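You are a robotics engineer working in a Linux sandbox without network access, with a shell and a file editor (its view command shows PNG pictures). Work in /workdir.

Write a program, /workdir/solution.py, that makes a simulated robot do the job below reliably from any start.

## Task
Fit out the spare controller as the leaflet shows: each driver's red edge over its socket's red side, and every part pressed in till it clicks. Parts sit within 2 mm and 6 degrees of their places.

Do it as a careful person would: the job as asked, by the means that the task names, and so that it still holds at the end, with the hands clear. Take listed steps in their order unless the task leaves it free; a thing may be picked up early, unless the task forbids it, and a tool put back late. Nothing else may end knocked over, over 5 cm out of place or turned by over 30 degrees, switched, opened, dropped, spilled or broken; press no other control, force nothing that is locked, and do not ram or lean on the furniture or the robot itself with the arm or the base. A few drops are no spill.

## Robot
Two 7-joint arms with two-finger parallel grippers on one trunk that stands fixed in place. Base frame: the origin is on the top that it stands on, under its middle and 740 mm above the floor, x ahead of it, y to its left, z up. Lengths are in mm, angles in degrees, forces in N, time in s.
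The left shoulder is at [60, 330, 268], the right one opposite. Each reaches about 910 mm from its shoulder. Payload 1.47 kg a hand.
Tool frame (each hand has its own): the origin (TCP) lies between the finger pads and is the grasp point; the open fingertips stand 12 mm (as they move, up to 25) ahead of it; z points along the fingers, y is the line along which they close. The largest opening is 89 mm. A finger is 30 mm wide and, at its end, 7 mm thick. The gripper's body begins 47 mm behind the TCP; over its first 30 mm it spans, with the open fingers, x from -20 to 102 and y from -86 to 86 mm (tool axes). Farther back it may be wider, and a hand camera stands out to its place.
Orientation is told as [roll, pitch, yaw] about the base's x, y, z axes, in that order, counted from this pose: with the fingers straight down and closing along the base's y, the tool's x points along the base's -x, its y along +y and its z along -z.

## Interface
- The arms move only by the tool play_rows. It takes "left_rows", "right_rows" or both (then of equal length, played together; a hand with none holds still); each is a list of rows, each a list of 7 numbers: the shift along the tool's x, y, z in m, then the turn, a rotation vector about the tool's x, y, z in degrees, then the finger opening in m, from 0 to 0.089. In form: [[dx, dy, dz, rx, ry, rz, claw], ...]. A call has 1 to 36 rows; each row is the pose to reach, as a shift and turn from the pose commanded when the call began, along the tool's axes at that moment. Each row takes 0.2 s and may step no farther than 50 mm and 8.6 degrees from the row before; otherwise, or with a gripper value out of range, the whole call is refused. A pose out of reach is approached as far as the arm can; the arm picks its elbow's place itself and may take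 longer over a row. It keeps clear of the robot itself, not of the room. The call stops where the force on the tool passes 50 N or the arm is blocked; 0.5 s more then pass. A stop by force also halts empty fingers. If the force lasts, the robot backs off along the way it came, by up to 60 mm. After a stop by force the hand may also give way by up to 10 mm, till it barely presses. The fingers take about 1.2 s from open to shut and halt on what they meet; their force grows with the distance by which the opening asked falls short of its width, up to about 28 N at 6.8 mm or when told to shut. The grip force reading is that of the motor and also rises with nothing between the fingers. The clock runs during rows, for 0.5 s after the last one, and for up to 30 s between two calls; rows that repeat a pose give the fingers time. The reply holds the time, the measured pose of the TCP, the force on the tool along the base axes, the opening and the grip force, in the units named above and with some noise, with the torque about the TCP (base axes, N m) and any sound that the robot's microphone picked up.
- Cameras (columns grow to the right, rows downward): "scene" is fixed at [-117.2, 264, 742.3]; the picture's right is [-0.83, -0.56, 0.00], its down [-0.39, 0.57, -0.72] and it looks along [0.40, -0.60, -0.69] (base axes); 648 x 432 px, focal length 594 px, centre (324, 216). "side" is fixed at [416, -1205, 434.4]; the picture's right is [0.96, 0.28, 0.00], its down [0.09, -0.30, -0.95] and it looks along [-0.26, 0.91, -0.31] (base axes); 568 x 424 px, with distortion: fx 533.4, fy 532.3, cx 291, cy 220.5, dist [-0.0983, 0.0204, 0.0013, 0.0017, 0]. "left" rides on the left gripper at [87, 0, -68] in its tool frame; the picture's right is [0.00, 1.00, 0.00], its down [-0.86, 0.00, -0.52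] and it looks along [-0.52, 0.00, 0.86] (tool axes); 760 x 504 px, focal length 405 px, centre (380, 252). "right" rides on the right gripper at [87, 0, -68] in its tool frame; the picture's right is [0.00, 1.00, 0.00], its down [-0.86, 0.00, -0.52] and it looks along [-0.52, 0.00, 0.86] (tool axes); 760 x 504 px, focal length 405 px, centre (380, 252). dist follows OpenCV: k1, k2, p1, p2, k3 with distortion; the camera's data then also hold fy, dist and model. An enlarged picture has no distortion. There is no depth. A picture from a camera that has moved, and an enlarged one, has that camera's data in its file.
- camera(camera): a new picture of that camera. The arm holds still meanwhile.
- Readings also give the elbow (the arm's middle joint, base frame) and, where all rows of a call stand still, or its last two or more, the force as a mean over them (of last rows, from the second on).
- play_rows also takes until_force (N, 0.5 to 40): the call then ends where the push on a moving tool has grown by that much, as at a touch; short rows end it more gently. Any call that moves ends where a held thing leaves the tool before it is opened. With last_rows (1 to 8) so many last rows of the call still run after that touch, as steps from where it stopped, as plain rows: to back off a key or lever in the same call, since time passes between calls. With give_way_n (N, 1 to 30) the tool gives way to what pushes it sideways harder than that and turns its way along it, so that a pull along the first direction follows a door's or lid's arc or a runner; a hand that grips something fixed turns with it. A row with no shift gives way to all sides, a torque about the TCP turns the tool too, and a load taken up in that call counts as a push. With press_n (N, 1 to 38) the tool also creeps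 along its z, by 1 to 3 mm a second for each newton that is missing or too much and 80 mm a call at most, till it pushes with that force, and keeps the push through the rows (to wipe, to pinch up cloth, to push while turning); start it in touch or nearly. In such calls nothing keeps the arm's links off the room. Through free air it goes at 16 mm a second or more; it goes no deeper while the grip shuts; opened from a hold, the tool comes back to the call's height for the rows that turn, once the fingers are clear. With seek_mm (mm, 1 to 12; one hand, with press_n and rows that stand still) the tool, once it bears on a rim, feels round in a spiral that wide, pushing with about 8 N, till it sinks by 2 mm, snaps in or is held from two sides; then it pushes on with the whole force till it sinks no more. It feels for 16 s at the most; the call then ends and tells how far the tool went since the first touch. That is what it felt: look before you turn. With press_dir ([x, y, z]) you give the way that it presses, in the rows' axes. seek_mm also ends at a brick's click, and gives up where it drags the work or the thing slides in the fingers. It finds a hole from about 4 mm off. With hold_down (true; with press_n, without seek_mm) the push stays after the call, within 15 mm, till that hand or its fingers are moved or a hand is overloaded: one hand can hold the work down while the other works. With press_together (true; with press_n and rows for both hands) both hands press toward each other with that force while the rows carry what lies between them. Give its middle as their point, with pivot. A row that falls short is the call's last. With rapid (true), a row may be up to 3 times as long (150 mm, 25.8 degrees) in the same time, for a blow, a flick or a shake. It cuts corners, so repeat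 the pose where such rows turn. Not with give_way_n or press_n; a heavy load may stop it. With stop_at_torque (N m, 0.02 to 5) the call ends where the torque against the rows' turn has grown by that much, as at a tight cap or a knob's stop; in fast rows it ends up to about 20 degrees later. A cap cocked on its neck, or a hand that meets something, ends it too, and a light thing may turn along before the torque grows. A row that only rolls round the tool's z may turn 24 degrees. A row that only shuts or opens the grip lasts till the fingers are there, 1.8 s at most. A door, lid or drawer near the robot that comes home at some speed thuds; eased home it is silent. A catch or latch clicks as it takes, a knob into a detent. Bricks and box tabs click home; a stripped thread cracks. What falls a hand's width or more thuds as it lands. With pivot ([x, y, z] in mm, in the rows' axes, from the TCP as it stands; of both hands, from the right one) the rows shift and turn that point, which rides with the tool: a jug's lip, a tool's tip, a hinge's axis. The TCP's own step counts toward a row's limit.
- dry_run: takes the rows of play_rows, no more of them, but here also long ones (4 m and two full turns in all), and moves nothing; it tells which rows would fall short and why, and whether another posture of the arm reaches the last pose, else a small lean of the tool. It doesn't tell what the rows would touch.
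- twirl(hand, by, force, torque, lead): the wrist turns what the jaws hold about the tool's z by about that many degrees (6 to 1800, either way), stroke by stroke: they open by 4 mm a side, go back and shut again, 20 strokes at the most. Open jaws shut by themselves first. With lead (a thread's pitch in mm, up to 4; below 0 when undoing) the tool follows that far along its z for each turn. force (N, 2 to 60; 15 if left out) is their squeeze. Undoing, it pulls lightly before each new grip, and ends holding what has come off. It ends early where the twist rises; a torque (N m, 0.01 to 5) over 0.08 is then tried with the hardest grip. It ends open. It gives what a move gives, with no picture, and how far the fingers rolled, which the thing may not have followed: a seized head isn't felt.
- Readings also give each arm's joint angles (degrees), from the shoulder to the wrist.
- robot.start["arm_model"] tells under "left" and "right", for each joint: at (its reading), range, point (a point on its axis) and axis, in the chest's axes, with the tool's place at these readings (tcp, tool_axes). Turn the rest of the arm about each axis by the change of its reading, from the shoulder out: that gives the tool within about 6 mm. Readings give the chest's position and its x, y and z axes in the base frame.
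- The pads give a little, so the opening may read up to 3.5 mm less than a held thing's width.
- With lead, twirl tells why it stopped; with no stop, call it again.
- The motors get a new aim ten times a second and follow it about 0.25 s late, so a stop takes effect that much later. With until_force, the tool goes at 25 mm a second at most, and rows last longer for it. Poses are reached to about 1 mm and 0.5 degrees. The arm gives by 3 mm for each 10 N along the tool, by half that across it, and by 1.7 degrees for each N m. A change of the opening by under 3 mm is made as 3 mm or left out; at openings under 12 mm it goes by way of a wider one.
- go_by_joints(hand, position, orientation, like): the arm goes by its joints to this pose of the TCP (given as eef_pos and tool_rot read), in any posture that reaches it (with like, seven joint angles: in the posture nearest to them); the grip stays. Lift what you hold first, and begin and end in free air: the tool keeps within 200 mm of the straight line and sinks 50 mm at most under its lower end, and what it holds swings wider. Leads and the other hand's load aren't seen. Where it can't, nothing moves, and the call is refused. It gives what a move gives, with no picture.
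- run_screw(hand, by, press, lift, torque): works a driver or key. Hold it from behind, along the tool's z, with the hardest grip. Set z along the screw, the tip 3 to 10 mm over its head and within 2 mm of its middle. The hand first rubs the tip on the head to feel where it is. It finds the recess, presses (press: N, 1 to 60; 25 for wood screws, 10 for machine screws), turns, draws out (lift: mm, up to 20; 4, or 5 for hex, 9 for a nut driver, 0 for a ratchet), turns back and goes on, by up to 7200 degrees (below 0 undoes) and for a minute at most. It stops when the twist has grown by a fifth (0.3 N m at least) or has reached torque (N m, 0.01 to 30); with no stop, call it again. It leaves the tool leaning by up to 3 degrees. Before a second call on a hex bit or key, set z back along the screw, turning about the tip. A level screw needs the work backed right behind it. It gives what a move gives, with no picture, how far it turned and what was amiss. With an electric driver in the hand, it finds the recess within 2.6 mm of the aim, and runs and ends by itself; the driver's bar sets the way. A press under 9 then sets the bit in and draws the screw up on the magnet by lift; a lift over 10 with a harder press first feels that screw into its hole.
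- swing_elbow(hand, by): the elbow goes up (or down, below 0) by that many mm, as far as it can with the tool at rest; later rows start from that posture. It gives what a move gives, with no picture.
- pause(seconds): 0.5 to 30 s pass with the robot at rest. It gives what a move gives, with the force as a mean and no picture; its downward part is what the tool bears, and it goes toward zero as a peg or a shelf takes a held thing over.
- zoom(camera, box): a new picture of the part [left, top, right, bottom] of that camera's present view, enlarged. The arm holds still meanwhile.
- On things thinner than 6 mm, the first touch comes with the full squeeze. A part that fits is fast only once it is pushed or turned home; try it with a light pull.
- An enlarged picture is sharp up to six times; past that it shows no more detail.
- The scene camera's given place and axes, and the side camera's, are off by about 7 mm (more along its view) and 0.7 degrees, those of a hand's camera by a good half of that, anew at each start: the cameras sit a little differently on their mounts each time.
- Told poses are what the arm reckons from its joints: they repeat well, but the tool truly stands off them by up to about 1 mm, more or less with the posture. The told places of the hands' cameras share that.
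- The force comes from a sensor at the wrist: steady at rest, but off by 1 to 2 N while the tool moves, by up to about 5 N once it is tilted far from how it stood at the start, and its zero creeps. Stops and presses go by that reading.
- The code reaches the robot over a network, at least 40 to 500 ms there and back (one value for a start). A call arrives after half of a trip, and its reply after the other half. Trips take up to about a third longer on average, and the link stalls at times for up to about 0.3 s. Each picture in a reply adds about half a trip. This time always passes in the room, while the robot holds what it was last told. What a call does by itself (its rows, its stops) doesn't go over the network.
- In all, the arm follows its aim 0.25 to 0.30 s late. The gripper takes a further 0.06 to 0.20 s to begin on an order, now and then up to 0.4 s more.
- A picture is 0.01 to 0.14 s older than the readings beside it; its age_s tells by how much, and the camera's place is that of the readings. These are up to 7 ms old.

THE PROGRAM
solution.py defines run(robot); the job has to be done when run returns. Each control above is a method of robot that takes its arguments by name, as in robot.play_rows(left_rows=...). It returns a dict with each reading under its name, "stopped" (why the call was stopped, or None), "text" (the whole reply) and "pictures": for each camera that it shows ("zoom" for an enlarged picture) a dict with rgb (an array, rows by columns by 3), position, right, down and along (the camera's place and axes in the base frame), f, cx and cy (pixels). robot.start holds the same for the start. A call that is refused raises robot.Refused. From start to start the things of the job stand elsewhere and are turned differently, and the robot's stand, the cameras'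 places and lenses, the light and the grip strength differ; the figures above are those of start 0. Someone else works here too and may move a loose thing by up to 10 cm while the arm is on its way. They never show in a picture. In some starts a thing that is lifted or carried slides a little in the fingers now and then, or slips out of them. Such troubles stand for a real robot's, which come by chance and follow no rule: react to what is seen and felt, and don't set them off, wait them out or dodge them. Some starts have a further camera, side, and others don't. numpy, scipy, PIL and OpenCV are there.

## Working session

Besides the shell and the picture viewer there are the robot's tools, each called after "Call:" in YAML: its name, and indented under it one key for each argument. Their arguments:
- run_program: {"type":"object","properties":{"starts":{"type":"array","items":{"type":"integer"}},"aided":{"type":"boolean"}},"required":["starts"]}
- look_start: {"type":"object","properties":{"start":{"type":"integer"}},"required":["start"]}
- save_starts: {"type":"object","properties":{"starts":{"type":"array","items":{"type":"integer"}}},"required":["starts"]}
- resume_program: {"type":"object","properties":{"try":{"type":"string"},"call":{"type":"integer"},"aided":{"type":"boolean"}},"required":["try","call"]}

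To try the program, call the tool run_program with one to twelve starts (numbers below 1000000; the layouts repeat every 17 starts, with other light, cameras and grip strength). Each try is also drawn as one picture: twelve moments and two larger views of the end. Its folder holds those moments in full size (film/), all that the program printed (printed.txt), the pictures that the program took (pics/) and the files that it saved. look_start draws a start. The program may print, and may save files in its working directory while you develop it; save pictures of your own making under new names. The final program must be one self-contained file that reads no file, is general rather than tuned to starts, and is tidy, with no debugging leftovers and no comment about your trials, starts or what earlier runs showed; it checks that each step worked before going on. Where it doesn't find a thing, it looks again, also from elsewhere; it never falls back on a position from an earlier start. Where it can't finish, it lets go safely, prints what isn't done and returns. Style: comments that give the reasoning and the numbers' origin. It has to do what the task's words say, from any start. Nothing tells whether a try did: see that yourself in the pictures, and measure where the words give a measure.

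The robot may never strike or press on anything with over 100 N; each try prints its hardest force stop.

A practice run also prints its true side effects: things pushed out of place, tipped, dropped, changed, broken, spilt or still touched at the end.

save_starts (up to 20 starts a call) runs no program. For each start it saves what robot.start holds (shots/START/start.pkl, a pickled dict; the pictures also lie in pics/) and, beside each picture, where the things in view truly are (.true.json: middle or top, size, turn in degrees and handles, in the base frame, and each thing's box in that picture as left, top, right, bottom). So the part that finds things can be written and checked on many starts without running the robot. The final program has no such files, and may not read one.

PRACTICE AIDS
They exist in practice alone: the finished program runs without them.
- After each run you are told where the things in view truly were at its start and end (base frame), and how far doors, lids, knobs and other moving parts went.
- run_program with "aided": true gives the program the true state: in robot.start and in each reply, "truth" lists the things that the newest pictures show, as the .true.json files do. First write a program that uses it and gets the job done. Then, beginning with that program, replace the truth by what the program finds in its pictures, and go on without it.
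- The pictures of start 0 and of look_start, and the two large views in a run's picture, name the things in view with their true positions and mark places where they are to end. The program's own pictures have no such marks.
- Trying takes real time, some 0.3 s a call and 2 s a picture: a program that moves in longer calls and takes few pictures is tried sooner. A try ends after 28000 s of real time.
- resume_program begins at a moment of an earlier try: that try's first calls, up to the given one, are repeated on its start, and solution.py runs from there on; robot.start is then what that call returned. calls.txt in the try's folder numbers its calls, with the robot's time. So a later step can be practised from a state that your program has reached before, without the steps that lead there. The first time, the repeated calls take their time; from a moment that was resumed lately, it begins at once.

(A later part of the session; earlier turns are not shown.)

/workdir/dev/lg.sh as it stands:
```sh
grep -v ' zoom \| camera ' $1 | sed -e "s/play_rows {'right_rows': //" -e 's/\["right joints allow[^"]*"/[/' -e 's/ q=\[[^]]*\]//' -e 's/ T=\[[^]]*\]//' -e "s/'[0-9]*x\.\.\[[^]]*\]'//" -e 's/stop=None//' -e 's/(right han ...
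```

Call:
run_program:
  starts: [1,9,10,11,12,13,14,15,16,17]

```text
start 1: the program ran to its end; ended at 425 s after 370 calls; force stops 0; side effects: none; picture: runs/021_start1/film.png
truly, at the start (base frame, mm): blue stepper driver middle [232.0, -239.0, 16.0], turned -86.0 degrees; blue stepper driver middle [281.0, -186.0, 16.0], turned -86.0 degrees; blue stepper driver middle [336.0, -232.0, 16.0], turned -86.0 degrees; gold stepper driver middle [284.0, -236.0, 16.0], turned -86.0 degrees; gold stepper driver middle [229.0, -190.0, 16.0], turned -86.0 degrees; red fuse middle [375.0, -568.0, 15.0], turned -73.0 degrees; blue fuse middle [287.0, -595.0, 15.0], turned -73.0 degrees; yellow fuse middle [331.0, -581.0, 15.0], turned -73.0 degrees; bed relay middle [419.0, -555.0, 22.0], turned -73.0 degrees; fan bridge middle [377.0, -378.0, 22.0], turned -60.0 degrees; carriage leaflet middle [549.0, 88.0, 133.0], turned -90.0 degrees; thumb nut middle [266.0, 60.0, 41.0], turned -90.0 degrees; controller leaflet middle [588.0, -387.0, 133.0], turned -95.0 degrees; fuse stand middle [353.0, -575.0, 7.0], turned -73.0 degrees; carriage wheel middle [230.0, -112.0, 17.0], turned -90.0 degrees; wheel stand middle [230.0, -112.0, 9.0], turned -90.0 degrees
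truly, at the end (base frame, mm): blue stepper driver middle [277.0, -405.0, 26.0], turned -90.0 degrees; blue stepper driver middle [277.0, -347.0, 26.0], turned -89.0 degrees; blue stepper driver middle [277.0, -376.0, 26.0], turned -90.0 degrees; gold stepper driver middle [277.0, -463.0, 26.0], turned -90.0 degrees; gold stepper driver middle [277.0, -434.0, 26.0], turned -90.0 degrees; red fuse middle [221.0, -343.0, 24.0], turned -90.0 degrees; blue fuse middle [221.0, -381.0, 24.0], turned -90.0 degrees; yellow fuse middle [221.0, -419.0, 24.0], turned -90.0 degrees; bed relay middle [221.0, -459.0, 30.0], turned -89.0 degrees; fan bridge middle [277.0, -405.0, 36.0], turned -90.0 degrees; carriage leaflet middle [549.0, 88.0, 133.0], turned -90.0 degrees; thumb nut middle [266.0, 60.0, 41.0], turned -90.0 degrees; carriage wheel middle [230.0, -112.0, 17.0], turned -90.0 degrees; antistatic mat middle [283.0, -211.0, 2.0], turned -86.0 degrees; wheel stand middle [230.0, -112.0, 9.0], turned -90.0 degrees; controller leaflet middle [588.0, -387.0, 133.0], turned -95.0 degrees

start 9: the program ran to its end; ended at 265 s after 209 calls; force stops 0; side effects: fuse red is still touched; picture: runs/021_start9/film.png
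truly, at the start (base frame, mm): blue stepper driver middle [254.0, -244.0, 16.0], turned -85.0 degrees; blue stepper driver middle [302.0, -189.0, 16.0], turned -85.0 degrees; blue stepper driver middle [358.0, -235.0, 16.0], turned -85.0 degrees; gold stepper driver middle [306.0, -239.0, 16.0], turned -85.0 degrees; gold stepper driver middle [250.0, -194.0, 16.0], turned -85.0 degrees; red fuse middle [341.0, -579.0, 15.0], turned -64.0 degrees; blue fuse middle [258.0, -619.0, 15.0], turned -64.0 degrees; yellow fuse middle [299.0, -599.0, 15.0], turned -64.0 degrees; bed relay middle [382.0, -559.0, 22.0], turned -64.0 degrees; fan bridge middle [372.0, -414.0, 22.0], turned -79.0 degrees; carriage leaflet middle [549.0, 88.0, 133.0], turned -90.0 degrees; thumb nut middle [266.0, 60.0, 41.0], turned -90.0 degrees; carriage wheel middle [266.0, 60.0, 19.0], turned -90.0 degrees; thumb nut middle [266.0, 116.0, 41.0], turned -90.0 degrees; front plate middle [236.0, 88.0, 38.0], turned -90.0 degrees; carriage wheel middle [230.0, -112.0, 17.0], turned -90.0 degrees
truly, at the end (base frame, mm): blue stepper driver middle [277.0, -376.0, 26.0], turned -90.0 degrees; blue stepper driver middle [277.0, -347.0, 26.0], turned -90.0 degrees; blue stepper driver middle [277.0, -405.0, 26.0], turned -90.0 degrees; gold stepper driver middle [277.0, -434.0, 26.0], turned -90.0 degrees; gold stepper driver middle [277.0, -463.0, 26.0], turned -90.0 degrees; red fuse middle [259.0, -330.0, 303.0], turned -90.0 degrees; blue fuse middle [258.0, -619.0, 15.0], turned -64.0 degrees; yellow fuse middle [299.0, -599.0, 15.0], turned -64.0 degrees; bed relay middle [382.0, -559.0, 22.0], turned -64.0 degrees; fan bridge middle [372.0, -414.0, 22.0], turned -79.0 degrees;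 carriage leaflet middle [549.0, 88.0, 133.0], turned -90.0 degrees; thumb nut middle [266.0, 60.0, 41.0], turned -90.0 degrees; carriage wheel middle [266.0, 60.0, 19.0], turned -90.0 degrees; thumb nut middle [266.0, 116.0, 41.0], turned -90.0 degrees; front plate middle [236.0, 88.0, 38.0], turned -90.0 degrees; antistatic mat middle [304.0, -214.0, 2.0], turned -85.0 degrees
red fuse in the 10 A holder it is out of reach

start 10: the program ran to its end; ended at 311 s after 255 calls; force stops 0; side effects: fuse red is still touched; picture: runs/021_start10/film.png
truly, at the start (base frame, mm): blue stepper driver middle [148.0, -250.0, 16.0], turned -87.0 degrees; blue stepper driver middle [197.0, -198.0, 16.0], turned -87.0 degrees; blue stepper driver middle [252.0, -245.0, 16.0], turned -87.0 degrees; gold stepper driver middle [200.0, -248.0, 16.0], turned -87.0 degrees; gold stepper driver middle [145.0, -200.0, 16.0], turned -87.0 degrees; red fuse middle [249.0, -606.0, 15.0], turned -64.0 degrees; blue fuse middle [166.0, -646.0, 15.0], turned -64.0 degrees; yellow fuse middle [207.0, -626.0, 15.0], turned -64.0 degrees; bed relay middle [290.0, -586.0, 22.0], turned -64.0 degrees; fan bridge middle [312.0, -438.0, 22.0], turned -108.0 degrees; carriage leaflet middle [549.0, 88.0, 133.0], turned -90.0 degrees; fuse stand middle [228.0, -616.0, 7.0], turned -64.0 degrees; thumb nut middle [266.0, 60.0, 41.0], turned -90.0 degrees; carriage wheel middle [230.0, -112.0, 17.0], turned -90.0 degrees; carriage wheel middle [266.0, 60.0, 19.0], turned -90.0 degrees; wheel stand middle [230.0, -112.0, 9.0], turned -90.0 degrees
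truly, at the end (base frame, mm): blue stepper driver middle [277.0, -405.0, 26.0], turned -90.0 degrees; blue stepper driver middle [277.0, -347.0, 26.0], turned -90.0 degrees; blue stepper driver middle [277.0, -376.0, 26.0], turned -90.0 degrees; gold stepper driver middle [277.0, -463.0, 26.0], turned -90.0 degrees; gold stepper driver middle [277.0, -434.0, 26.0], turned -90.0 degrees; red fuse middle [260.0, -330.0, 298.0], turned -90.0 degrees; blue fuse middle [166.0, -646.0, 15.0], turned -64.0 degrees; yellow fuse middle [207.0, -626.0, 15.0], turned -64.0 degrees; bed relay middle [290.0, -586.0, 22.0], turned -64.0 degrees; fan bridge middle [352.0, -406.0, 22.0], turned -90.0 degrees; carriage leaflet middle [549.0, 88.0, 133.0], turned -90.0 degrees; thumb nut middle [266.0, 60.0, 41.0], turned -90.0 degrees; carriage wheel middle [230.0, -112.0, 17.0], turned -90.0 degrees; carriage wheel middle [266.0, 60.0, 19.0], turned -90.0 degrees; wheel stand middle [230.0, -112.0, 9.0], turned -90.0 degrees; antistatic mat middle [198.0, -223.0, 2.0], turned -87.0 degrees
red fuse in the 10 A holder it is out of reach
red fuse in the 10 A holder it is out of reach

start 11: the program ran to its end; ended at 504 s after 360 calls; force stops 0; side effects: none; picture: runs/021_start11/film.png
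truly, at the start (base frame, mm): blue stepper driver middle [237.0, -239.0, 16.0], turned -103.0 degrees; blue stepper driver middle [299.0, -202.0, 16.0], turned -103.0 degrees; blue stepper driver middle [338.0, -262.0, 16.0], turned -103.0 degrees; gold stepper driver middle [287.0, -250.0, 16.0], turned -103.0 degrees; gold stepper driver middle [248.0, -190.0, 16.0], turned -103.0 degrees; red fuse middle [343.0, -568.0, 15.0], turned -73.0 degrees; blue fuse middle [255.0, -596.0, 15.0], turned -73.0 degrees; yellow fuse middle [299.0, -582.0, 15.0], turned -73.0 degrees; bed relay middle [387.0, -555.0, 22.0], turned -73.0 degrees; fan bridge middle [353.0, -401.0, 22.0], turned -94.0 degrees; carriage leaflet middle [549.0, 88.0, 133.0], turned -90.0 degrees; thumb nut middle [266.0, 60.0, 41.0], turned -90.0 degrees; carriage wheel middle [266.0, 60.0, 19.0], turned -90.0 degrees; thumb nut middle [266.0, 116.0, 41.0], turned -90.0 degrees; front plate middle [236.0, 88.0, 38.0], turned -90.0 degrees; carriage wheel middle [230.0, -112.0, 17.0], turned -90.0 degrees
truly, at the end (base frame, mm): blue stepper driver middle [277.0, -405.0, 26.0], turned -90.0 degrees; blue stepper driver middle [277.0, -347.0, 26.0], turned -90.0 degrees; blue stepper driver middle [277.0, -376.0, 26.0], turned -90.0 degrees; gold stepper driver middle [277.0, -463.0, 26.0], turned -90.0 degrees; gold stepper driver middle [277.0, -434.0, 26.0], turned -90.0 degrees; red fuse middle [221.0, -343.0, 24.0], turned -90.0 degrees; blue fuse middle [221.0, -381.0, 24.0], turned -90.0 degrees; yellow fuse middle [221.0, -419.0, 24.0], turned -90.0 degrees; bed relay middle [221.0, -459.0, 30.0], turned -90.0 degrees; fan bridge middle [277.0, -405.0, 36.0], turned -90.0 degrees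; carriage leaflet middle [549.0, 88.0, 133.0], turned -90.0 degrees; thumb nut middle [266.0, 60.0, 41.0], turned -90.0 degrees; carriage wheel middle [266.0, 60.0, 19.0], turned -90.0 degrees; thumb nut middle [266.0, 116.0, 41.0], turned -90.0 degrees; front plate middle [236.0, 88.0, 38.0], turned -90.0 degrees; carriage wheel middle [230.0, -112.0, 17.0], turned -90.0 degrees

start 12: the program ran to its end; ended at 475 s after 362 calls; force stops 0; side effects: none; picture: runs/021_start12/film.png
truly, at the start (base frame, mm): blue stepper driver middle [182.0, -256.0, 16.0], turned -77.0 degrees; blue stepper driver middle [222.0, -196.0, 16.0], turned -77.0 degrees; blue stepper driver middle [284.0, -233.0, 16.0], turned -77.0 degrees; gold stepper driver middle [233.0, -244.0, 16.0], turned -77.0 degrees; gold stepper driver middle [171.0, -207.0, 16.0], turned -77.0 degrees; red fuse middle [262.0, -615.0, 15.0], turned -81.0 degrees; blue fuse middle [171.0, -630.0, 15.0], turned -81.0 degrees; yellow fuse middle [216.0, -623.0, 15.0], turned -81.0 degrees; bed relay middle [307.0, -608.0, 22.0], turned -81.0 degrees; fan bridge middle [361.0, -401.0, 22.0], turned -77.0 degrees; carriage leaflet middle [549.0, 88.0, 133.0], turned -90.0 degrees; thumb nut middle [266.0, 60.0, 41.0], turned -90.0 degrees; fuse stand middle [239.0, -619.0, 7.0], turned -81.0 degrees; thumb nut middle [266.0, 116.0, 41.0], turned -90.0 degrees; carriage wheel middle [266.0, 60.0, 19.0], turned -90.0 degrees; front plate middle [236.0, 88.0, 38.0], turned -90.0 degrees
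truly, at the end (base frame, mm): blue stepper driver middle [277.0, -405.0, 26.0], turned -90.0 degrees; blue stepper driver middle [277.0, -347.0, 26.0], turned -90.0 degrees; blue stepper driver middle [277.0, -376.0, 26.0], turned -90.0 degrees; gold stepper driver middle [277.0, -463.0, 26.0], turned -90.0 degrees; gold stepper driver middle [277.0, -434.0, 26.0], turned -90.0 degrees; red fuse middle [221.0, -343.0, 24.0], turned -90.0 degrees; blue fuse middle [221.0, -381.0, 24.0], turned -90.0 degrees; yellow fuse middle [221.0, -419.0, 24.0], turned -90.0 degrees; bed relay middle [221.0, -459.0, 30.0], turned -90.0 degrees; fan bridge middle [277.0, -405.0, 36.0], turned -90.0 degrees; carriage leaflet middle [549.0, 88.0, 133.0], turned -90.0 degrees; thumb nut middle [266.0, 60.0, 41.0], turned -90.0 degrees; thumb nut middle [266.0, 116.0, 41.0], turned -90.0 degrees; carriage wheel middle [266.0, 60.0, 19.0], turned -90.0 degrees; front plate middle [236.0, 88.0, 38.0], turned -90.0 degrees; antistatic mat middle [227.0, -220.0, 2.0], turned -77.0 degrees
yellow fuse in the 20 A holder the fingers did not close on it
yellow fuse in the 20 A holder the fingers did not close on it

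start 13: the program ran to its end; ended at 586 s after 418 calls; force stops 0; side effects: none; picture: runs/021_start13/film.png
truly, at the start (base frame, mm): blue stepper driver middle [266.0, -244.0, 16.0], turned -98.0 degrees; blue stepper driver middle [325.0, -202.0, 16.0], turned -98.0 degrees; blue stepper driver middle [369.0, -259.0, 16.0], turned -98.0 degrees; gold stepper driver middle [318.0, -251.0, 16.0], turned -98.0 degrees; gold stepper driver middle [273.0, -195.0, 16.0], turned -98.0 degrees; red fuse middle [279.0, -589.0, 15.0], turned -109.0 degrees; blue fuse middle [192.0, -559.0, 15.0], turned -109.0 degrees; yellow fuse middle [236.0, -574.0, 15.0], turned -109.0 degrees; bed relay middle [323.0, -604.0, 22.0], turned -109.0 degrees; fan bridge middle [377.0, -396.0, 22.0], turned -77.0 degrees; carriage leaflet middle [549.0, 88.0, 133.0], turned -90.0 degrees; thumb nut middle [266.0, 60.0, 41.0], turned -90.0 degrees; thumb nut middle [266.0, 116.0, 41.0], turned -90.0 degrees; carriage wheel middle [266.0, 60.0, 19.0], turned -90.0 degrees; front plate middle [236.0, 88.0, 38.0], turned -90.0 degrees; thumb nut middle [205.0, 88.0, 41.0], turned -90.0 degrees
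truly, at the end (base frame, mm): blue stepper driver middle [277.0, -405.0, 26.0], turned -90.0 degrees; blue stepper driver middle [277.0, -347.0, 26.0], turned -90.0 degrees; blue stepper driver middle [277.0, -376.0, 26.0], turned -90.0 degrees; gold stepper driver middle [277.0, -434.0, 26.0], turned -90.0 degrees; gold stepper driver middle [277.0, -463.0, 26.0], turned -90.0 degrees; red fuse middle [221.0, -343.0, 24.0], turned -90.0 degrees; blue fuse middle [221.0, -381.0, 24.0], turned -90.0 degrees; yellow fuse middle [236.0, -418.0, 14.0], turned -90.0 degrees; bed relay middle [221.0, -459.0, 30.0], turned -90.0 degrees; fan bridge middle [277.0, -405.0, 36.0], turned -90.0 degrees; carriage leaflet middle [549.0, 88.0, 133.0], turned -90.0 degrees; antistatic mat middle [321.0, -227.0, 2.0], turned -98.0 degrees; thumb nut middle [266.0, 60.0, 41.0], turned -90.0 degrees; thumb nut middle [266.0, 116.0, 41.0], turned -90.0 degrees; carriage wheel middle [266.0, 60.0, 19.0], turned -90.0 degrees; front plate middle [236.0, 88.0, 38.0], turned -90.0 degrees
gold driver in socket E1 it is no longer where it was seen
yellow fuse in the 20 A holder it slipped out of the fingers

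start 14: the program ran to its end; ended at 559 s after 383 calls; force stops 0; side effects: none; picture: runs/021_start14/film.png
truly, at the start (base frame, mm): blue stepper driver middle [141.0, -159.0, 16.0], turned -82.0 degrees; blue stepper driver middle [185.0, -103.0, 16.0], turned -82.0 degrees; blue stepper driver middle [244.0, -145.0, 16.0], turned -82.0 degrees; gold stepper driver middle [192.0, -152.0, 16.0], turned -82.0 degrees; gold stepper driver middle [134.0, -110.0, 16.0], turned -82.0 degrees; red fuse middle [283.0, -516.0, 15.0], turned -115.0 degrees; blue fuse middle [199.0, -477.0, 15.0], turned -115.0 degrees; yellow fuse middle [241.0, -497.0, 15.0], turned -115.0 degrees; bed relay middle [325.0, -535.0, 22.0], turned -115.0 degrees; fan bridge middle [352.0, -299.0, 22.0], turned -92.0 degrees; carriage leaflet middle [549.0, 188.0, 133.0], turned -90.0 degrees; carriage wheel middle [230.0, -12.0, 17.0], turned -90.0 degrees; controller leaflet middle [558.0, -315.0, 133.0], turned -74.0 degrees; wheel stand middle [230.0, -12.0, 9.0], turned -90.0 degrees; thumb nut middle [266.0, 160.0, 41.0], turned -90.0 degrees; carriage wheel middle [266.0, 160.0, 19.0], turned -90.0 degrees
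truly, at the end (base frame, mm): blue stepper driver middle [277.0, -305.0, 26.0], turned -90.0 degrees; blue stepper driver middle [277.0, -247.0, 26.0], turned -90.0 degrees; blue stepper driver middle [277.0, -276.0, 26.0], turned -90.0 degrees; gold stepper driver middle [277.0, -363.0, 26.0], turned -90.0 degrees; gold stepper driver middle [277.0, -334.0, 26.0], turned -90.0 degrees; red fuse middle [221.0, -243.0, 24.0], turned -90.0 degrees; blue fuse middle [221.0, -281.0, 24.0], turned -90.0 degrees; yellow fuse middle [221.0, -319.0, 24.0], turned -90.0 degrees; bed relay middle [221.0, -359.0, 30.0], turned -90.0 degrees; fan bridge middle [277.0, -305.0, 36.0], turned -90.0 degrees; carriage leaflet middle [549.0, 188.0, 133.0], turned -90.0 degrees; carriage wheel middle [230.0, -12.0, 17.0], turned -90.0 degrees; controller leaflet middle [558.0, -315.0, 133.0], turned -74.0 degrees; wheel stand middle [230.0, -12.0, 9.0], turned -90.0 degrees; thumb nut middle [266.0, 160.0, 41.0], turned -90.0 degrees; carriage wheel middle [266.0, 160.0, 19.0], turned -90.0 degrees

start 15: the program ran to its end; ended at 479 s after 367 calls; force stops 0; side effects: none; picture: runs/021_start15/film.png
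truly, at the start (base frame, mm): blue stepper driver middle [177.0, -263.0, 16.0], turned -97.0 degrees; blue stepper driver middle [235.0, -219.0, 16.0], turned -97.0 degrees; blue stepper driver middle [280.0, -275.0, 16.0], turned -97.0 degrees; gold stepper driver middle [229.0, -269.0, 16.0], turned -97.0 degrees; gold stepper driver middle [183.0, -213.0, 16.0], turned -97.0 degrees; red fuse middle [203.0, -611.0, 15.0], turned -98.0 degrees; blue fuse middle [112.0, -598.0, 15.0], turned -98.0 degrees; yellow fuse middle [157.0, -605.0, 15.0], turned -98.0 degrees; bed relay middle [248.0, -618.0, 22.0], turned -98.0 degrees; fan bridge middle [347.0, -493.0, 22.0], turned -107.0 degrees; carriage leaflet middle [549.0, 88.0, 133.0], turned -90.0 degrees; thumb nut middle [266.0, 60.0, 41.0], turned -90.0 degrees; carriage wheel middle [266.0, 60.0, 19.0], turned -90.0 degrees; thumb nut middle [266.0, 116.0, 41.0], turned -90.0 degrees; front plate middle [236.0, 88.0, 38.0], turned -90.0 degrees; carriage wheel middle [230.0, -112.0, 17.0], turned -90.0 degrees
truly, at the end (base frame, mm): blue stepper driver middle [277.0, -405.0, 26.0], turned -90.0 degrees; blue stepper driver middle [277.0, -347.0, 26.0], turned -90.0 degrees; blue stepper driver middle [277.0, -376.0, 26.0], turned -90.0 degrees; gold stepper driver middle [277.0, -434.0, 26.0], turned -90.0 degrees; gold stepper driver middle [277.0, -463.0, 26.0], turned -90.0 degrees; red fuse middle [221.0, -343.0, 24.0], turned -90.0 degrees; blue fuse middle [221.0, -381.0, 24.0], turned -90.0 degrees; yellow fuse middle [221.0, -419.0, 24.0], turned -90.0 degrees; bed relay middle [221.0, -459.0, 30.0], turned -90.0 degrees; fan bridge middle [277.0, -405.0, 36.0], turned -90.0 degrees;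 carriage leaflet middle [549.0, 88.0, 133.0], turned -90.0 degrees; thumb nut middle [266.0, 60.0, 41.0], turned -90.0 degrees; carriage wheel middle [266.0, 60.0, 19.0], turned -90.0 degrees; thumb nut middle [266.0, 116.0, 41.0], turned -90.0 degrees; antistatic mat middle [232.0, -244.0, 2.0], turned -97.0 degrees; front plate middle [236.0, 88.0, 38.0], turned -90.0 degrees

start 16: the program ran to its end; ended at 499 s after 371 calls; force stops 0; side effects: none; picture: runs/021_start16/film.png
truly, at the start (base frame, mm): blue stepper driver middle [138.0, -142.0, 16.0], turned -100.0 degrees; blue stepper driver middle [198.0, -102.0, 16.0], turned -100.0 degrees; blue stepper driver middle [241.0, -160.0, 16.0], turned -100.0 degrees; gold stepper driver middle [189.0, -151.0, 16.0], turned -100.0 degrees; gold stepper driver middle [147.0, -93.0, 16.0], turned -100.0 degrees; red fuse middle [313.0, -465.0, 15.0], turned -70.0 degrees; blue fuse middle [226.0, -497.0, 15.0], turned -70.0 degrees; yellow fuse middle [270.0, -481.0, 15.0], turned -70.0 degrees; bed relay middle [356.0, -450.0, 22.0], turned -70.0 degrees; fan bridge middle [358.0, -294.0, 22.0], turned -79.0 degrees; controller leaflet middle [561.0, -298.0, 133.0], turned -85.0 degrees; carriage leaflet middle [549.0, 188.0, 133.0], turned -90.0 degrees; carriage wheel middle [230.0, -12.0, 17.0], turned -90.0 degrees; wheel stand middle [230.0, -12.0, 9.0], turned -90.0 degrees; antistatic mat middle [194.0, -127.0, 2.0], turned -100.0 degrees; fuse stand middle [291.0, -473.0, 7.0], turned -70.0 degrees
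truly, at the end (base frame, mm): blue stepper driver middle [277.0, -305.0, 26.0], turned -90.0 degrees; blue stepper driver middle [277.0, -247.0, 26.0], turned -90.0 degrees; blue stepper driver middle [277.0, -276.0, 26.0], turned -90.0 degrees; gold stepper driver middle [277.0, -334.0, 26.0], turned -90.0 degrees; gold stepper driver middle [277.0, -363.0, 26.0], turned -90.0 degrees; red fuse middle [221.0, -243.0, 24.0], turned -90.0 degrees; blue fuse middle [221.0, -281.0, 24.0], turned -90.0 degrees; yellow fuse middle [221.0, -319.0, 24.0], turned -90.0 degrees; bed relay middle [356.0, -450.0, 22.0], turned -70.0 degrees; fan bridge middle [277.0, -305.0, 36.0], turned -90.0 degrees; controller leaflet middle [561.0, -298.0, 133.0], turned -85.0 degrees; carriage leaflet middle [549.0, 188.0, 133.0], turned -90.0 degrees; carriage wheel middle [230.0, -12.0, 17.0], turned -90.0 degrees; fuse stand middle [291.0, -473.0, 7.0], turned -70.0 degrees; wheel stand middle [230.0, -12.0, 9.0], turned -90.0 degrees; antistatic mat middle [194.0, -127.0, 2.0], turned -100.0 degrees
relay in its socket it is no longer where it was seen
relay in its socket it is no longer where it was seen
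relay in its socket it is no longer where it was seen

start 17: the program ran to its end; ended at 413 s after 367 calls; force stops 0; side effects: none; picture: runs/021_start17/film.png
truly, at the start (base frame, mm): blue stepper driver middle [137.0, -131.0, 16.0], turned -90.0 degrees; blue stepper driver middle [188.0, -81.0, 16.0], turned -90.0 degrees; blue stepper driver middle [241.0, -130.0, 16.0], turned -90.0 degrees; gold stepper driver middle [189.0, -131.0, 16.0], turned -90.0 degrees; gold stepper driver middle [136.0, -81.0, 16.0], turned -90.0 degrees; red fuse middle [282.0, -473.0, 15.0], turned -108.0 degrees; blue fuse middle [195.0, -444.0, 15.0], turned -108.0 degrees; yellow fuse middle [239.0, -458.0, 15.0], turned -108.0 degrees; bed relay middle [326.0, -487.0, 22.0], turned -108.0 degrees; fan bridge middle [391.0, -396.0, 22.0], turned -91.0 degrees; carriage leaflet middle [549.0, 188.0, 133.0], turned -90.0 degrees; carriage wheel middle [230.0, -12.0, 17.0], turned -90.0 degrees; thumb nut middle [266.0, 160.0, 41.0], turned -90.0 degrees; wheel stand middle [230.0, -12.0, 9.0], turned -90.0 degrees; carriage wheel middle [266.0, 160.0, 19.0], turned -90.0 degrees; thumb nut middle [266.0, 216.0, 41.0], turned -90.0 degrees
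truly, at the end (base frame, mm): blue stepper driver middle [277.0, -305.0, 26.0], turned -90.0 degrees; blue stepper driver middle [277.0, -247.0, 26.0], turned -90.0 degrees; blue stepper driver middle [277.0, -276.0, 26.0], turned -90.0 degrees; gold stepper driver middle [277.0, -363.0, 26.0], turned -91.0 degrees; gold stepper driver middle [277.0, -334.0, 26.0], turned -90.0 degrees; red fuse middle [221.0, -243.0, 24.0], turned -90.0 degrees; blue fuse middle [221.0, -281.0, 24.0], turned -90.0 degrees; yellow fuse middle [221.0, -319.0, 24.0], turned -90.0 degrees; bed relay middle [221.0, -359.0, 30.0], turned -91.0 degrees; fan bridge middle [277.0, -305.0, 36.0], turned -90.0 degrees; carriage leaflet middle [549.0, 188.0, 133.0], turned -90.0 degrees; fuse stand middle [260.0, -466.0, 7.0], turned -108.0 degrees; carriage wheel middle [230.0, -12.0, 17.0], turned -90.0 degrees; thumb nut middle [266.0, 160.0, 41.0], turned -90.0 degrees; controller leaflet middle [576.0, -372.0, 133.0], turned -92.0 degrees; wheel stand middle [230.0, -12.0, 9.0], turned -90.0 degrees
blue driver in socket X it is no longer where it was seen
```

```bash
cd /workdir && python3 dev/sum.py runs/021_* | cut -c1-900
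sh dev/lg.sh runs/021_start9/log.txt 250 | tail -28 | grep -v "^<<"
```

```text
== 021_start1 
|blue X#5 S s0.87 e1.11 P *26 s0.03 |blue Y#61 *20 e-0.1 s0.09 |blue Z#90 *16 e0.35 s0.07 |gold E1#118 s0.77 e1.02 P *27 s0.04 |gold E2#160 *21 e-0.0 s0.10 |red 10 A#190 s2.50 e2.71 P *15 s0.17 |blue 15 A#232 *9 e0. s-0.0 |yellow 20 A#261 *14 e-0.2 s-0.0 |relay#292 *17 e-0.5 s-0.4 |bridge#324 s0.84 e0.58 P *31 s-0.1
== 021_start10 red fuse in the 10 A holder it is out of reach
|blue X#5 S SETDOWN s0.82 e1.1 P *29 s0.01 |blue Y#76 *13 e0.15 s0.07 |blue Z#104 s0.73 e0.98 P *23 s0.03 |gold E1#146 *4 e-0.2 s0.06 |gold E2#174 *15 e0.05 s0.07 |red 10 A#202 J J J ![it is out of reach #221] J J J J J J ![it is out of reach #255]
== 021_start11 
|blue X#5 S *20 e-0.3 s0.10 |blue Y#49 *20 e0.05 s0.06 |blue Z#78 *19 e-0.0 s0.05 |gold E1#107 s0.72 e1.01 P *23 s0.01 |gold E2#148 *15 e0.05 s0.07 |red 10 A#177 *14 e-0.1 s0.07 |blue 15 A#208 *15 e-0.1 s-0.0 |yellow 20 A#240 *9 e-0.2 s-0.0 |relay#270 s3.21 e3.45 P *19 s-0.5 |bridge#315 s0.74 e0.47 P *26 s-0.1
== 021_start12 yellow fuse in the 20 A holder the fingers did not close on it
|blue X#5 S *20 e0.05 s0.10 |blue Y#49 *13 e-0.1 s0.06 |blue Z#77 *19 e0.15 s0.04 |gold E1#106 *18 e0.05 s0.03 |gold E2#135 *12 e-0.2 s0.07 |red 10 A#163 *8 e-0.1 s0.05 |blue 15 A#192 *13 e-0.0 s-0.0 |yellow 20 A#225 ![the fingers did not close on it #232] S ![the fingers did not close on it #247] S *14 e-0.1 s0.03 |relay#288 s3.87 e4.07 P *19 s-0.3 |bridge#332 *15 e-0.4 s-0.0
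== 021_start13 yellow fuse in the 20 A holder it slipped out of the fingers
|blue X#5 S s0.71 e1.03 P *23 s0.01 |blue Y#60 *20 e0.25 s0.08 |blue Z#89 *15 e-0.0 s0.07 |gold E1#117 ![it is no longer where it was seen #121] S *13 e-0.0 s0.04 |gold E2#161 s0.66 e0.91 P *20 s0.01 |red 10 A#202 *12 e0.3 s-0.3 |blue 15 A#233 *11 e0.3 s0.08 |yellow 20 A#263 ![it slipped out of the fingers #273] |relay#277 s5.05 MISS5.33 s5.07 MISS5.28 s5.00 MISS5.33 s4.05 e4. P *23 s-0.4 |bridge#373 s0.81 e0.37 P *27 s-0.1
== 021_start14 
|blue X#5 S *20 e0.15 s0.07 |blue Y#49 s0.77 e1. P *25 s-0.0 |blue Z#90 s0.72 e1. P *22 s-0.0 |gold E1#131 *18 e-0.0 s0.07 |gold E2#161 s0.83 e1.02 P *27 s-0.0 |red 10 A#203 s2.48 e1.9 P *20 s-0.2 |blue 15 A#247 *14 e0. s0.10 |yellow 20 A#278 *14 e-0.2 s0.06 |relay#309 s3.11 e3.35 P *18 s-0.3 |bridge#352 *18 e-0.6 s-0.0
== 021_start15 
|blue X#5 S s0.85 e1.13 P *29 s-0.0 |blue Y#61 *20 e0.15 s0.03 |blue Z#90 *19 e-0.0 s0.01 |gold E1#119 *13 e0.05 s0.02 |gold E2#147 s0.71 e0.93 P *21 s-0.0 |red 10 A#189 *15 e-0.3 s0.08 |blue 15 A#220 *12 e-0.2 s0.05 |yellow 20 A#250 *12 e-0.0 s0.05 |relay#280 s3.34 e3.61 P *18 s-0.5 |bridge#323 s0.76 e0.4 P *27 s-0.1
== 021_start16 relay in its socket it is no longer where it was seen
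|blue X#5 S *19 e0.25 s0.04 |blue Y#49 s0.82 e0.99 P *24 s-0.0 |blue Z#90 *17 e0.15 s0.04 |gold E1#119 *18 e0.05 s0.05 |gold E2#148 s0.81 e1.04 P *27 s-0.0 |red 10 A#192 *13 e0.1 s0.15 |blue 15 A#222 *13 e-0.2 s0.13 |yellow 20 A#252 *15 e-0. s0.08 |relay#283 J J J ![it is no longer where it was seen #302] S ![it is no longer where it was seen #313] S ![it is no longer where it was seen #324] |bridge#325 s0.72 e0.56 P *32 s-0.1
== 021_start17 blue driver in socket X it is no longer where it was seen
|blue X#5 S ![it is no longer where it was seen #24] S *16 e-0.1 s0.06 |blue Y#68 s0.86 e1.01 P *24 s0.00 |blue Z#109 *18 e0.05 s0.06 |gold E1#138 *18 e0.15 s0.03 |gold E2#168 *16 e-0.4 s0.02 |red 10 A#197 *10 e0.3 s-0.2 |blue 15 A#226 *12 e-0. s0.05 |yellow 20 A#256 *10 e0.19 s0.07 |relay#286 *18 e0.02 s-0.5 |bridge#318 s0.60 e0.24 P *27 s-0.0
== 021_start9 red fuse in the 10 A holder it is out of reach
|blue X#5 S *21 e-0.0 s0.10 |blue Y#49 s0.78 e0.99 P *26 s0.01 |blue Z#90 *19 e0.05 s0.06 |gold E1#119 *16 e0.05 s0.07 |gold E2#148 *15 e0.15 s0.10 |red 10 A#176 J J J J J J ![it is out of reach #209]
#186 } t=240.6 p=[259.7, -330.4, 330.3] r=[-0.1, 0.0, -179.9] F=[0.2, 0.2, 0.3] w=32.8 g=0.0  []
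#187 go_by_joints {'hand': 'right', 'position': [260.0, -330.0, 330.0], 'orientation': [0.0, 0.0, 180.0], 'like': [-95, -30, 80, 150, -125, -45, 110]} REFUSED it found no way there; nothing moved
#188 dry {'right_rows': } -> 'right hand would fall short: row 2, 3, 4 (row 2: joint 6, 7 at its end (1 is at the shoulder); short by 18.0 mm and 1.0 degrees; another posture of the arm reaches the last pose)'
#189 dry {'right_rows': } -> 'right hand would fall short: row 2, 3 (row 2: joint 6, 7 at its end (1 is at the shoulder); short by 11.0 mm and 1.0 degrees; another posture of the arm reaches the last pose)'
#190 dry {'right_rows': } -> 'right hand would fall short: row 2, 3 (row 2: joint 6, 7 at its end (1 is at the shoulder); short by 12.0 mm and 1.0 degrees; another posture of the arm reaches the last pose)'
#191 } t=242.7 p=[259.7, -330.5, 329.0] r=[-0.1, 0.0, -179.9] F=[0.3, 0.3, 0.4] w=32.8 g=0.0  []
#192 go_by_joints {'hand': 'right', 'position': [260.0, -330.0, 330.0], 'orientation': [0.0, 0.0, 180.0], 'like': [-70, -74, 29, 139, 30, 111, -50]} t=247.4 p=[259.5, -330.0, 330.3] r=[-0.1, 0.0, 179.9] F=[0.2, 0.1, 0.1] w=32.8 g=0.1  []
#193 dry {'right_rows': } -> 'every row is in reach'
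#194 } t=250.6 p=[342.4, -578.6, 74.2] r=[0.1, -0.1, -154.2] F=[0.1, 0.3, 0.2] w=32.8 g=0.1  []
   locate pic195 n=2 g=3 r=9 -> [ 342.18 -578.42   12.65][-0.02  0.04 26.14] s=0.76 d=[ 0.82  0.26 -0.05] cpu=0.1
#196 } t=251.9 p=[342.3, -578.8, 54.5] r=[0.2, -0.1, -153.6] F=[-0.1, 0.3, 0.0] w=32.8 g=0.1  []
#197 , 'until_force': 5} t=253.3 p=[342.3, -578.7, 41.6] r=[0.2, -0.1, -153.7] F=[0.3, 0.4, 0.1] w=32.8 g=0.1  []
#198 } t=254.8 p=[342.3, -578.7, 41.7] r=[0.2, -0.1, -153.7] F=[0.2, 0.5, -0.1] w=19.3 g=27.9  []
#199 } t=256.6 p=[342.1, -578.6, 53.1] r=[0.3, -0.1, -153.6] F=[0.5, 0.4, 0.0] w=19.3 g=28.2  []
>> insert red fuse in the 10 A holder
#200 dry {'right_rows': } -> 'right hand would fall short: row 4 (row 4: joint 2, 4 at its end (1 is at the shoulder); short by 22.0 mm and 0.0 degrees; another posture of the arm reaches the last pose)'
#201 } t=259.9 p=[260.2, -329.1, 330.2] r=[0.2, -0.1, -153.5] F=[0.2, 0.2, -0.2] w=19.3 g=28.1  []
#202 go_by_joints {'hand': 'right', 'position': [260.0, -330.0, 330.0], 'orientation': [0.0, 0.0, 180.0], 'like': [95, -30, -80, 150, 125, -45, -110]} REFUSED it found no way there; nothing moved
#203 dry {'right_rows': } -> 'right hand would fall short: row 4 (row 4: joint 2, 4 at its end (1 is at the shoulder); short by 22.0 mm and 0.0 degrees; another posture of the arm reaches the last pose)'
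#204 } t=261.4 p=[260.3, -329.8, 330.0] r=[0.2, -0.2, -153.6] F=[0.2, 0.0, 0.1] w=19.3 g=28.3  []
#205 go_by_joints {'hand': 'right', 'position': [260.0, -330.0, 330.0], 'orientation': [0.0, 0.0, 180.0], 'like': [-95, -30, 80, 150, -125, -45, 110]} REFUSED it found no way there; nothing moved
#206 dry {'right_rows': } -> 'right hand would fall short: row 4 (row 4: joint 2, 4 at its end (1 is at the shoulder); short by 22.0 mm and 0.0 degrees; another posture of the arm reaches the last pose)'
#207 } t=263.0 p=[260.3, -329.8, 330.0] r=[0.2, -0.2, -153.6] F=[0.1, 0.2, -0.1] w=19.3 g=27.7  []
#208 go_by_joints {'hand': 'right', 'position': [260.0, -330.0, 330.0], 'orientation': [0.0, 0.0, 180.0], 'like': [-70, -74, 29, 139, 30, 111, -50]} t=264.4 p=[260.3, -329.8, 329.8] r=[0.0, 0.0, -179.8] F=[0.1, 0.2, 0.1] w=19.3 g=27.7  []
#209 dry {'right_rows': } -> 'right hand would fall short: row 4 (row 4: joint 2, 4 at its end (1 is at the shoulder); short by 22.0 mm and 0.0 degrees; another posture of the arm reaches the last pose)'
```

```bash
cd /workdir && cat dev/kin.py; grep -h "fall short\|REFUSED\|go_by" runs/021_start9/log.txt | head -12 | sed -e "s/'right_rows': //" -e 's/ T=.* q=/ q=/' | cut -c1-330; echo; grep -h "fall short\|REFUSED\|go_by" runs/021_start16/log.txt | sed -e "s/'right_rows': //" -e 's/ T=.* q=/ q=/' | cut -c1-330 | head -16; grep "^#1 " runs/021_start9/log.txt | cut -c1-300
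```

```text
import pickle, numpy as np
from scipy.spatial.transform import Rotation as Rot
from scipy.optimize import least_squares
S=pickle.load(open('/workdir/shots/0/start.pkl','rb'))
R0=np.diag([-1.,1.,-1.])
def rpy2R(rpy): return Rot.from_euler('xyz',rpy,degrees=True).as_matrix()@R0
def fk(q,side='right',full=False):
    m=S['arm_model'][side]; R=np.eye(3); t=np.zeros(3); pts=[];axs=[]
    for a,p,q0,qq in zip(m['axis'],m['point'],m['at'],q):
        a=np.array(a)/np.linalg.norm(a); p=np.array(p)
        pts.append(R@p+t+[0,0,268]); axs.append(R@a)
        r=Rot.from_rotvec(a*np.radians(qq-q0)).as_matrix()
        t=R@(p-r@p)+t; R=R@r
    P=R@np.array(m['tcp'])+t+[0,0,268]; T=R@np.array(m['tool_axes']).T
    return (P,T,np.array(pts),np.array(axs)) if full else (P,T)
def ik(p,R,q0,fix=None,side='right'):
    rg=np.array(S['arm_model'][side]['range'])
    def f(q):
        P,T=fk(q,side); e=[*(P-p),*(Rot.from_matrix(T@R.T).as_rotvec()*200)]
        if fix: e.append(q[fix[0]]-fix[1])
        return e
    r=least_squares(f,q0,max_nfev=60)
    return r.x,np.abs(r.fun).max()
if __name__=='__main__':
    np.set_printoptions(precision=0,suppress=True,linewidth=150)
    for r in [220,170,140,111]:
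        print('r',r)
        q=np.array([0,-40,0,180,0,40,0.])
        for j5 in range(0,181,15):
            best=None
            for q0 in [q,np.array([0,-30,20,170,j5,-40,170.]),np.array([-40,-80,40,175,j5,60,40.]),np.array([40,-80,-40,175,j5,-60,140.]),np.array([40,-60,-60,175,j5,-60,-140.])]:
                x,e=ik(np.array([60+r,-330,25]),rpy2R([0,0,180]),q0,(4,j5))
                x=(x+180)%360-180; x[3]%=360
                if e<0.1 and x[3]<200:
                    P,T,pts,ax=fk(x,full=True)
                    key=tuple(np.round(x/3))
                    if best is None: best=set()
                    if key in best or x[1]>0: continue
                    best.add(key)
                    print('  ',j5,x,'elbow',pts[3],'wrist',pts[4])
#2 go_by_joints {'hand': 'right', 'position': [260.0, -330.0, 330.0], 'orientation': [0.0, 0.0, 180.0], 'like': [95, -30, -80, 150, 125, -45, -110]} t=12.5 p=[259.6, -329.8, 330.5] r=[-0.1, 0.1, 179.8] F=[0.2, 0.2, 0.2] q=[66, -37, -35, 126, 159, -86, -142] stop=None []
#178 dry {'4x..[ 61.45 115.31  44.08  -0.02   0.05 -25.51  33.2 ]'} -> 'right hand would fall short: row 2, 3, 4 (row 2: joint 6, 7 at its end (1 is at the shoulder); short by 11.0 mm and 2.0 degrees; another posture of the arm reaches the last pose)'
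#179 dry {'4x..[ 65.36 113.45  42.54  -2.24  -9.79 -25.44  33.2 ]'} -> 'right hand would fall short: row 2, 3 (row 2: joint 6, 7 at its end (1 is at the shoulder); short by 6.0 mm and 1.0 degrees; another posture of the arm reaches the last pose)'
#180 dry {'4x..[ 69.16 111.63  41.82  -4.47 -19.62 -25.24  33.2 ]'} -> 'right hand would fall short: row 2, 3 (row 2: joint 6, 7 at its end (1 is at the shoulder); short by 7.0 mm and 2.0 degrees; another posture of the arm reaches the last pose)'
#182 go_by_joints {'hand': 'right', 'position': [260.0, -330.0, 330.0], 'orientation': [0.0, 0.0, 180.0], 'like': [95, -30, -80, 150, 125, -45, -110]} t=238.8 p=[260.0, -329.6, 330.3] r=[-0.1, 0.0, -179.9] F=[0.2, 0.1, 0.3] q=[74, -41, -38, 126, 156, -88, -136] stop=None []
#183 dry {'4x..[ 76.92 249.73 290.7   -0.1   -0.02 -25.48  33.2 ]'} -> 'right hand would fall short: row 2, 3, 4 (row 2: joint 6, 7 at its end (1 is at the shoulder); short by 19.0 mm and 1.0 degrees; another posture of the arm reaches the last pose)'
#184 dry {'4x..[ 80.84 247.86 289.17  -2.32  -9.86 -25.41  33.2 ]'} -> 'right hand would fall short: row 2, 3 (row 2: joint 6, 7 at its end (1 is at the shoulder); short by 11.0 mm and 1.0 degrees; another posture of the arm reaches the last pose)'
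#185 dry {'4x..[ 84.64 246.04 288.45  -4.54 -19.69 -25.2   33.2 ]'} -> 'right hand would fall short: row 2, 3 (row 2: joint 6, 7 at its end (1 is at the shoulder); short by 12.0 mm and 1.0 degrees; another posture of the arm reaches the last pose)'
#187 go_by_joints {'hand': 'right', 'position': [260.0, -330.0, 330.0], 'orientation': [0.0, 0.0, 180.0], 'like': [-95, -30, 80, 150, -125, -45, 110]} REFUSED it found no way there; nothing moved
#188 dry {'4x..[ 77.   249.23 290.48  -0.1   -0.02 -25.48  33.2 ]'} -> 'right hand would fall short: row 2, 3, 4 (row 2: joint 6, 7 at its end (1 is at the shoulder); short by 18.0 mm and 1.0 degrees; another posture of the arm reaches the last pose)'
#189 dry {'4x..[ 80.92 247.36 288.95  -2.32  -9.86 -25.41  33.2 ]'} -> 'right hand would fall short: row 2, 3 (row 2: joint 6, 7 at its end (1 is at the shoulder); short by 11.0 mm and 1.0 degrees; another posture of the arm reaches the last pose)'
#190 dry {'4x..[ 84.72 245.54 288.23  -4.54 -19.69 -25.2   33.2 ]'} -> 'right hand would fall short: row 2, 3 (row 2: joint 6, 7 at its end (1 is at the shoulder); short by 12.0 mm and 1.0 degrees; another posture of the arm reaches the last pose)'

#2 go_by_joints {'hand': 'right', 'position': [260.0, -330.0, 330.0], 'orientation': [0.0, 0.0, 180.0], 'like': [95, -30, -80, 150, 125, -45, -110]} t=11.0 p=[260.0, -330.0, 330.2] r=[-0.1, -0.3, -179.9] F=[0.1, 0.1, 0.0] q=[66, -37, -36, 126, 159, -86, -142] stop=None []
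#150 dry {'4x..[-134.77 -240.53   43.82   -0.03   -0.25    9.96   23.9 ]'} -> 'right hand would fall short: row 4 (row 4: joint 1 at its end (1 is at the shoulder); short by 26.0 mm and 0.0 degrees; another posture of the arm reaches the last pose)'
#285 dry {'4x..[ 15.2  423.42  41.41   1.03  -0.39 -55.89  36.  ]'} -> 'right hand would fall short: row 2, 3, 4 (row 2: joint 6, 7 at its end (1 is at the shoulder); short by 210.0 mm and 28.0 degrees; another posture of the arm reaches the last pose)'
#286 dry {'4x..[ 17.65 419.85  39.87  -3.85  -9.59 -55.84  36.  ]'} -> 'right hand would fall short: row 2, 3, 4 (row 2: joint 6, 7 at its end (1 is at the shoulder); short by 196.0 mm and 26.0 degrees; another posture of the arm reaches the last pose)'
#287 dry {'4x..[ 20.01 416.38  39.14  -8.73 -18.78 -55.5   36.  ]'} -> 'right hand would fall short: row 2, 3, 4 (row 2: joint 6, 7 at its end (1 is at the shoulder); short by 181.0 mm and 26.0 degrees; another posture of the arm reaches the last pose)'
#289 go_by_joints {'hand': 'right', 'position': [260.0, -330.0, 330.0], 'orientation': [0.0, 0.0, 180.0], 'like': [95, -30, -80, 150, 125, -45, -110]} t=391.7 p=[259.7, -330.1, 330.3] r=[0.0, 0.1, 180.0] F=[0.5, 0.1, 0.4] q=[67, -38, -36, 126, 159, -86, -142] stop=None []
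#290 dry {'4x..[-23.93 412.53 283.6    0.05  -0.09 -55.79  36.  ]'} -> 'right hand would fall short: row 2, 3, 4 (row 2: joint 6, 7 at its end (1 is at the shoulder); short by 263.0 mm and 31.0 degrees; another posture of the arm reaches the last pose)'
#291 dry {'4x..[-21.49 408.95 282.07  -4.82  -9.29 -55.65  36.  ]'} -> 'right hand would fall short: row 2, 3, 4 (row 2: joint 6, 7 at its end (1 is at the shoulder); short by 257.0 mm and 30.0 degrees; another posture of the arm reaches the last pose)'
#292 dry {'4x..[-19.12 405.47 281.35  -9.69 -18.48 -55.21  36.  ]'} -> 'right hand would fall short: row 2, 3, 4 (row 2: joint 6, 7 at its end (1 is at the shoulder); short by 249.0 mm and 32.0 degrees; another posture of the arm reaches the last pose)'
#294 go_by_joints {'hand': 'right', 'position': [260.0, -330.0, 330.0], 'orientation': [0.0, 0.0, 180.0], 'like': [-95, -30, 80, 150, -125, -45, 110]} REFUSED it found no way there; nothing moved
#295 dry {'4x..[-24.35 412.78 283.12   0.05  -0.09 -55.79  36.  ]'} -> 'right hand would fall short: row 2, 3, 4 (row 2: joint 6, 7 at its end (1 is at the shoulder); short by 263.0 mm and 31.0 degrees; another posture of the arm reaches the last pose)'
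#296 dry {'4x..[-21.91 409.2  281.59  -4.82  -9.29 -55.65  36.  ]'} -> 'right hand would fall short: row 2, 3, 4 (row 2: joint 6, 7 at its end (1 is at the shoulder); short by 257.0 mm and 30.0 degrees; another posture of the arm reaches the last pose)'
#297 dry {'4x..[-19.55 405.72 280.87  -9.69 -18.48 -55.21  36.  ]'} -> 'right hand would fall short: row 2, 3, 4 (row 2: joint 6, 7 at its end (1 is at the shoulder); short by 249.0 mm and 32.0 degrees; another posture of the arm reaches the last pose)'
#299 go_by_joints {'hand': 'right', 'position': [260.0, -330.0, 330.0], 'orientation': [0.0, 0.0, 180.0], 'like': [-70, -74, 29, 139, 30, 111, -50]} t=400.9 p=[259.9, -330.2, 329.7] r=[0.1, 0.1, 179.7] F=[1.0, -0.2, 0.4] q=[-65, -72, 28, 139, 28, 108, -46] stop=None []
#1 play_rows {'right_rows': '13x..[-191.8  400.9   -8.8    0.     0.     0.    88.8]'} t=4.1 p=[260.0, -330.8, 330.1] r=[0.0, 0.0, 0.0] F=[0.0, 0.1, 0.1] T=[-0.02, 0.0, 0.0] w=88.8 g=0.1 q=[-70, -74, 29, 138, 29, 110, 130] stop=None ["right joints allow a turn about the tool's z of: [110.0, -360.0]"
```

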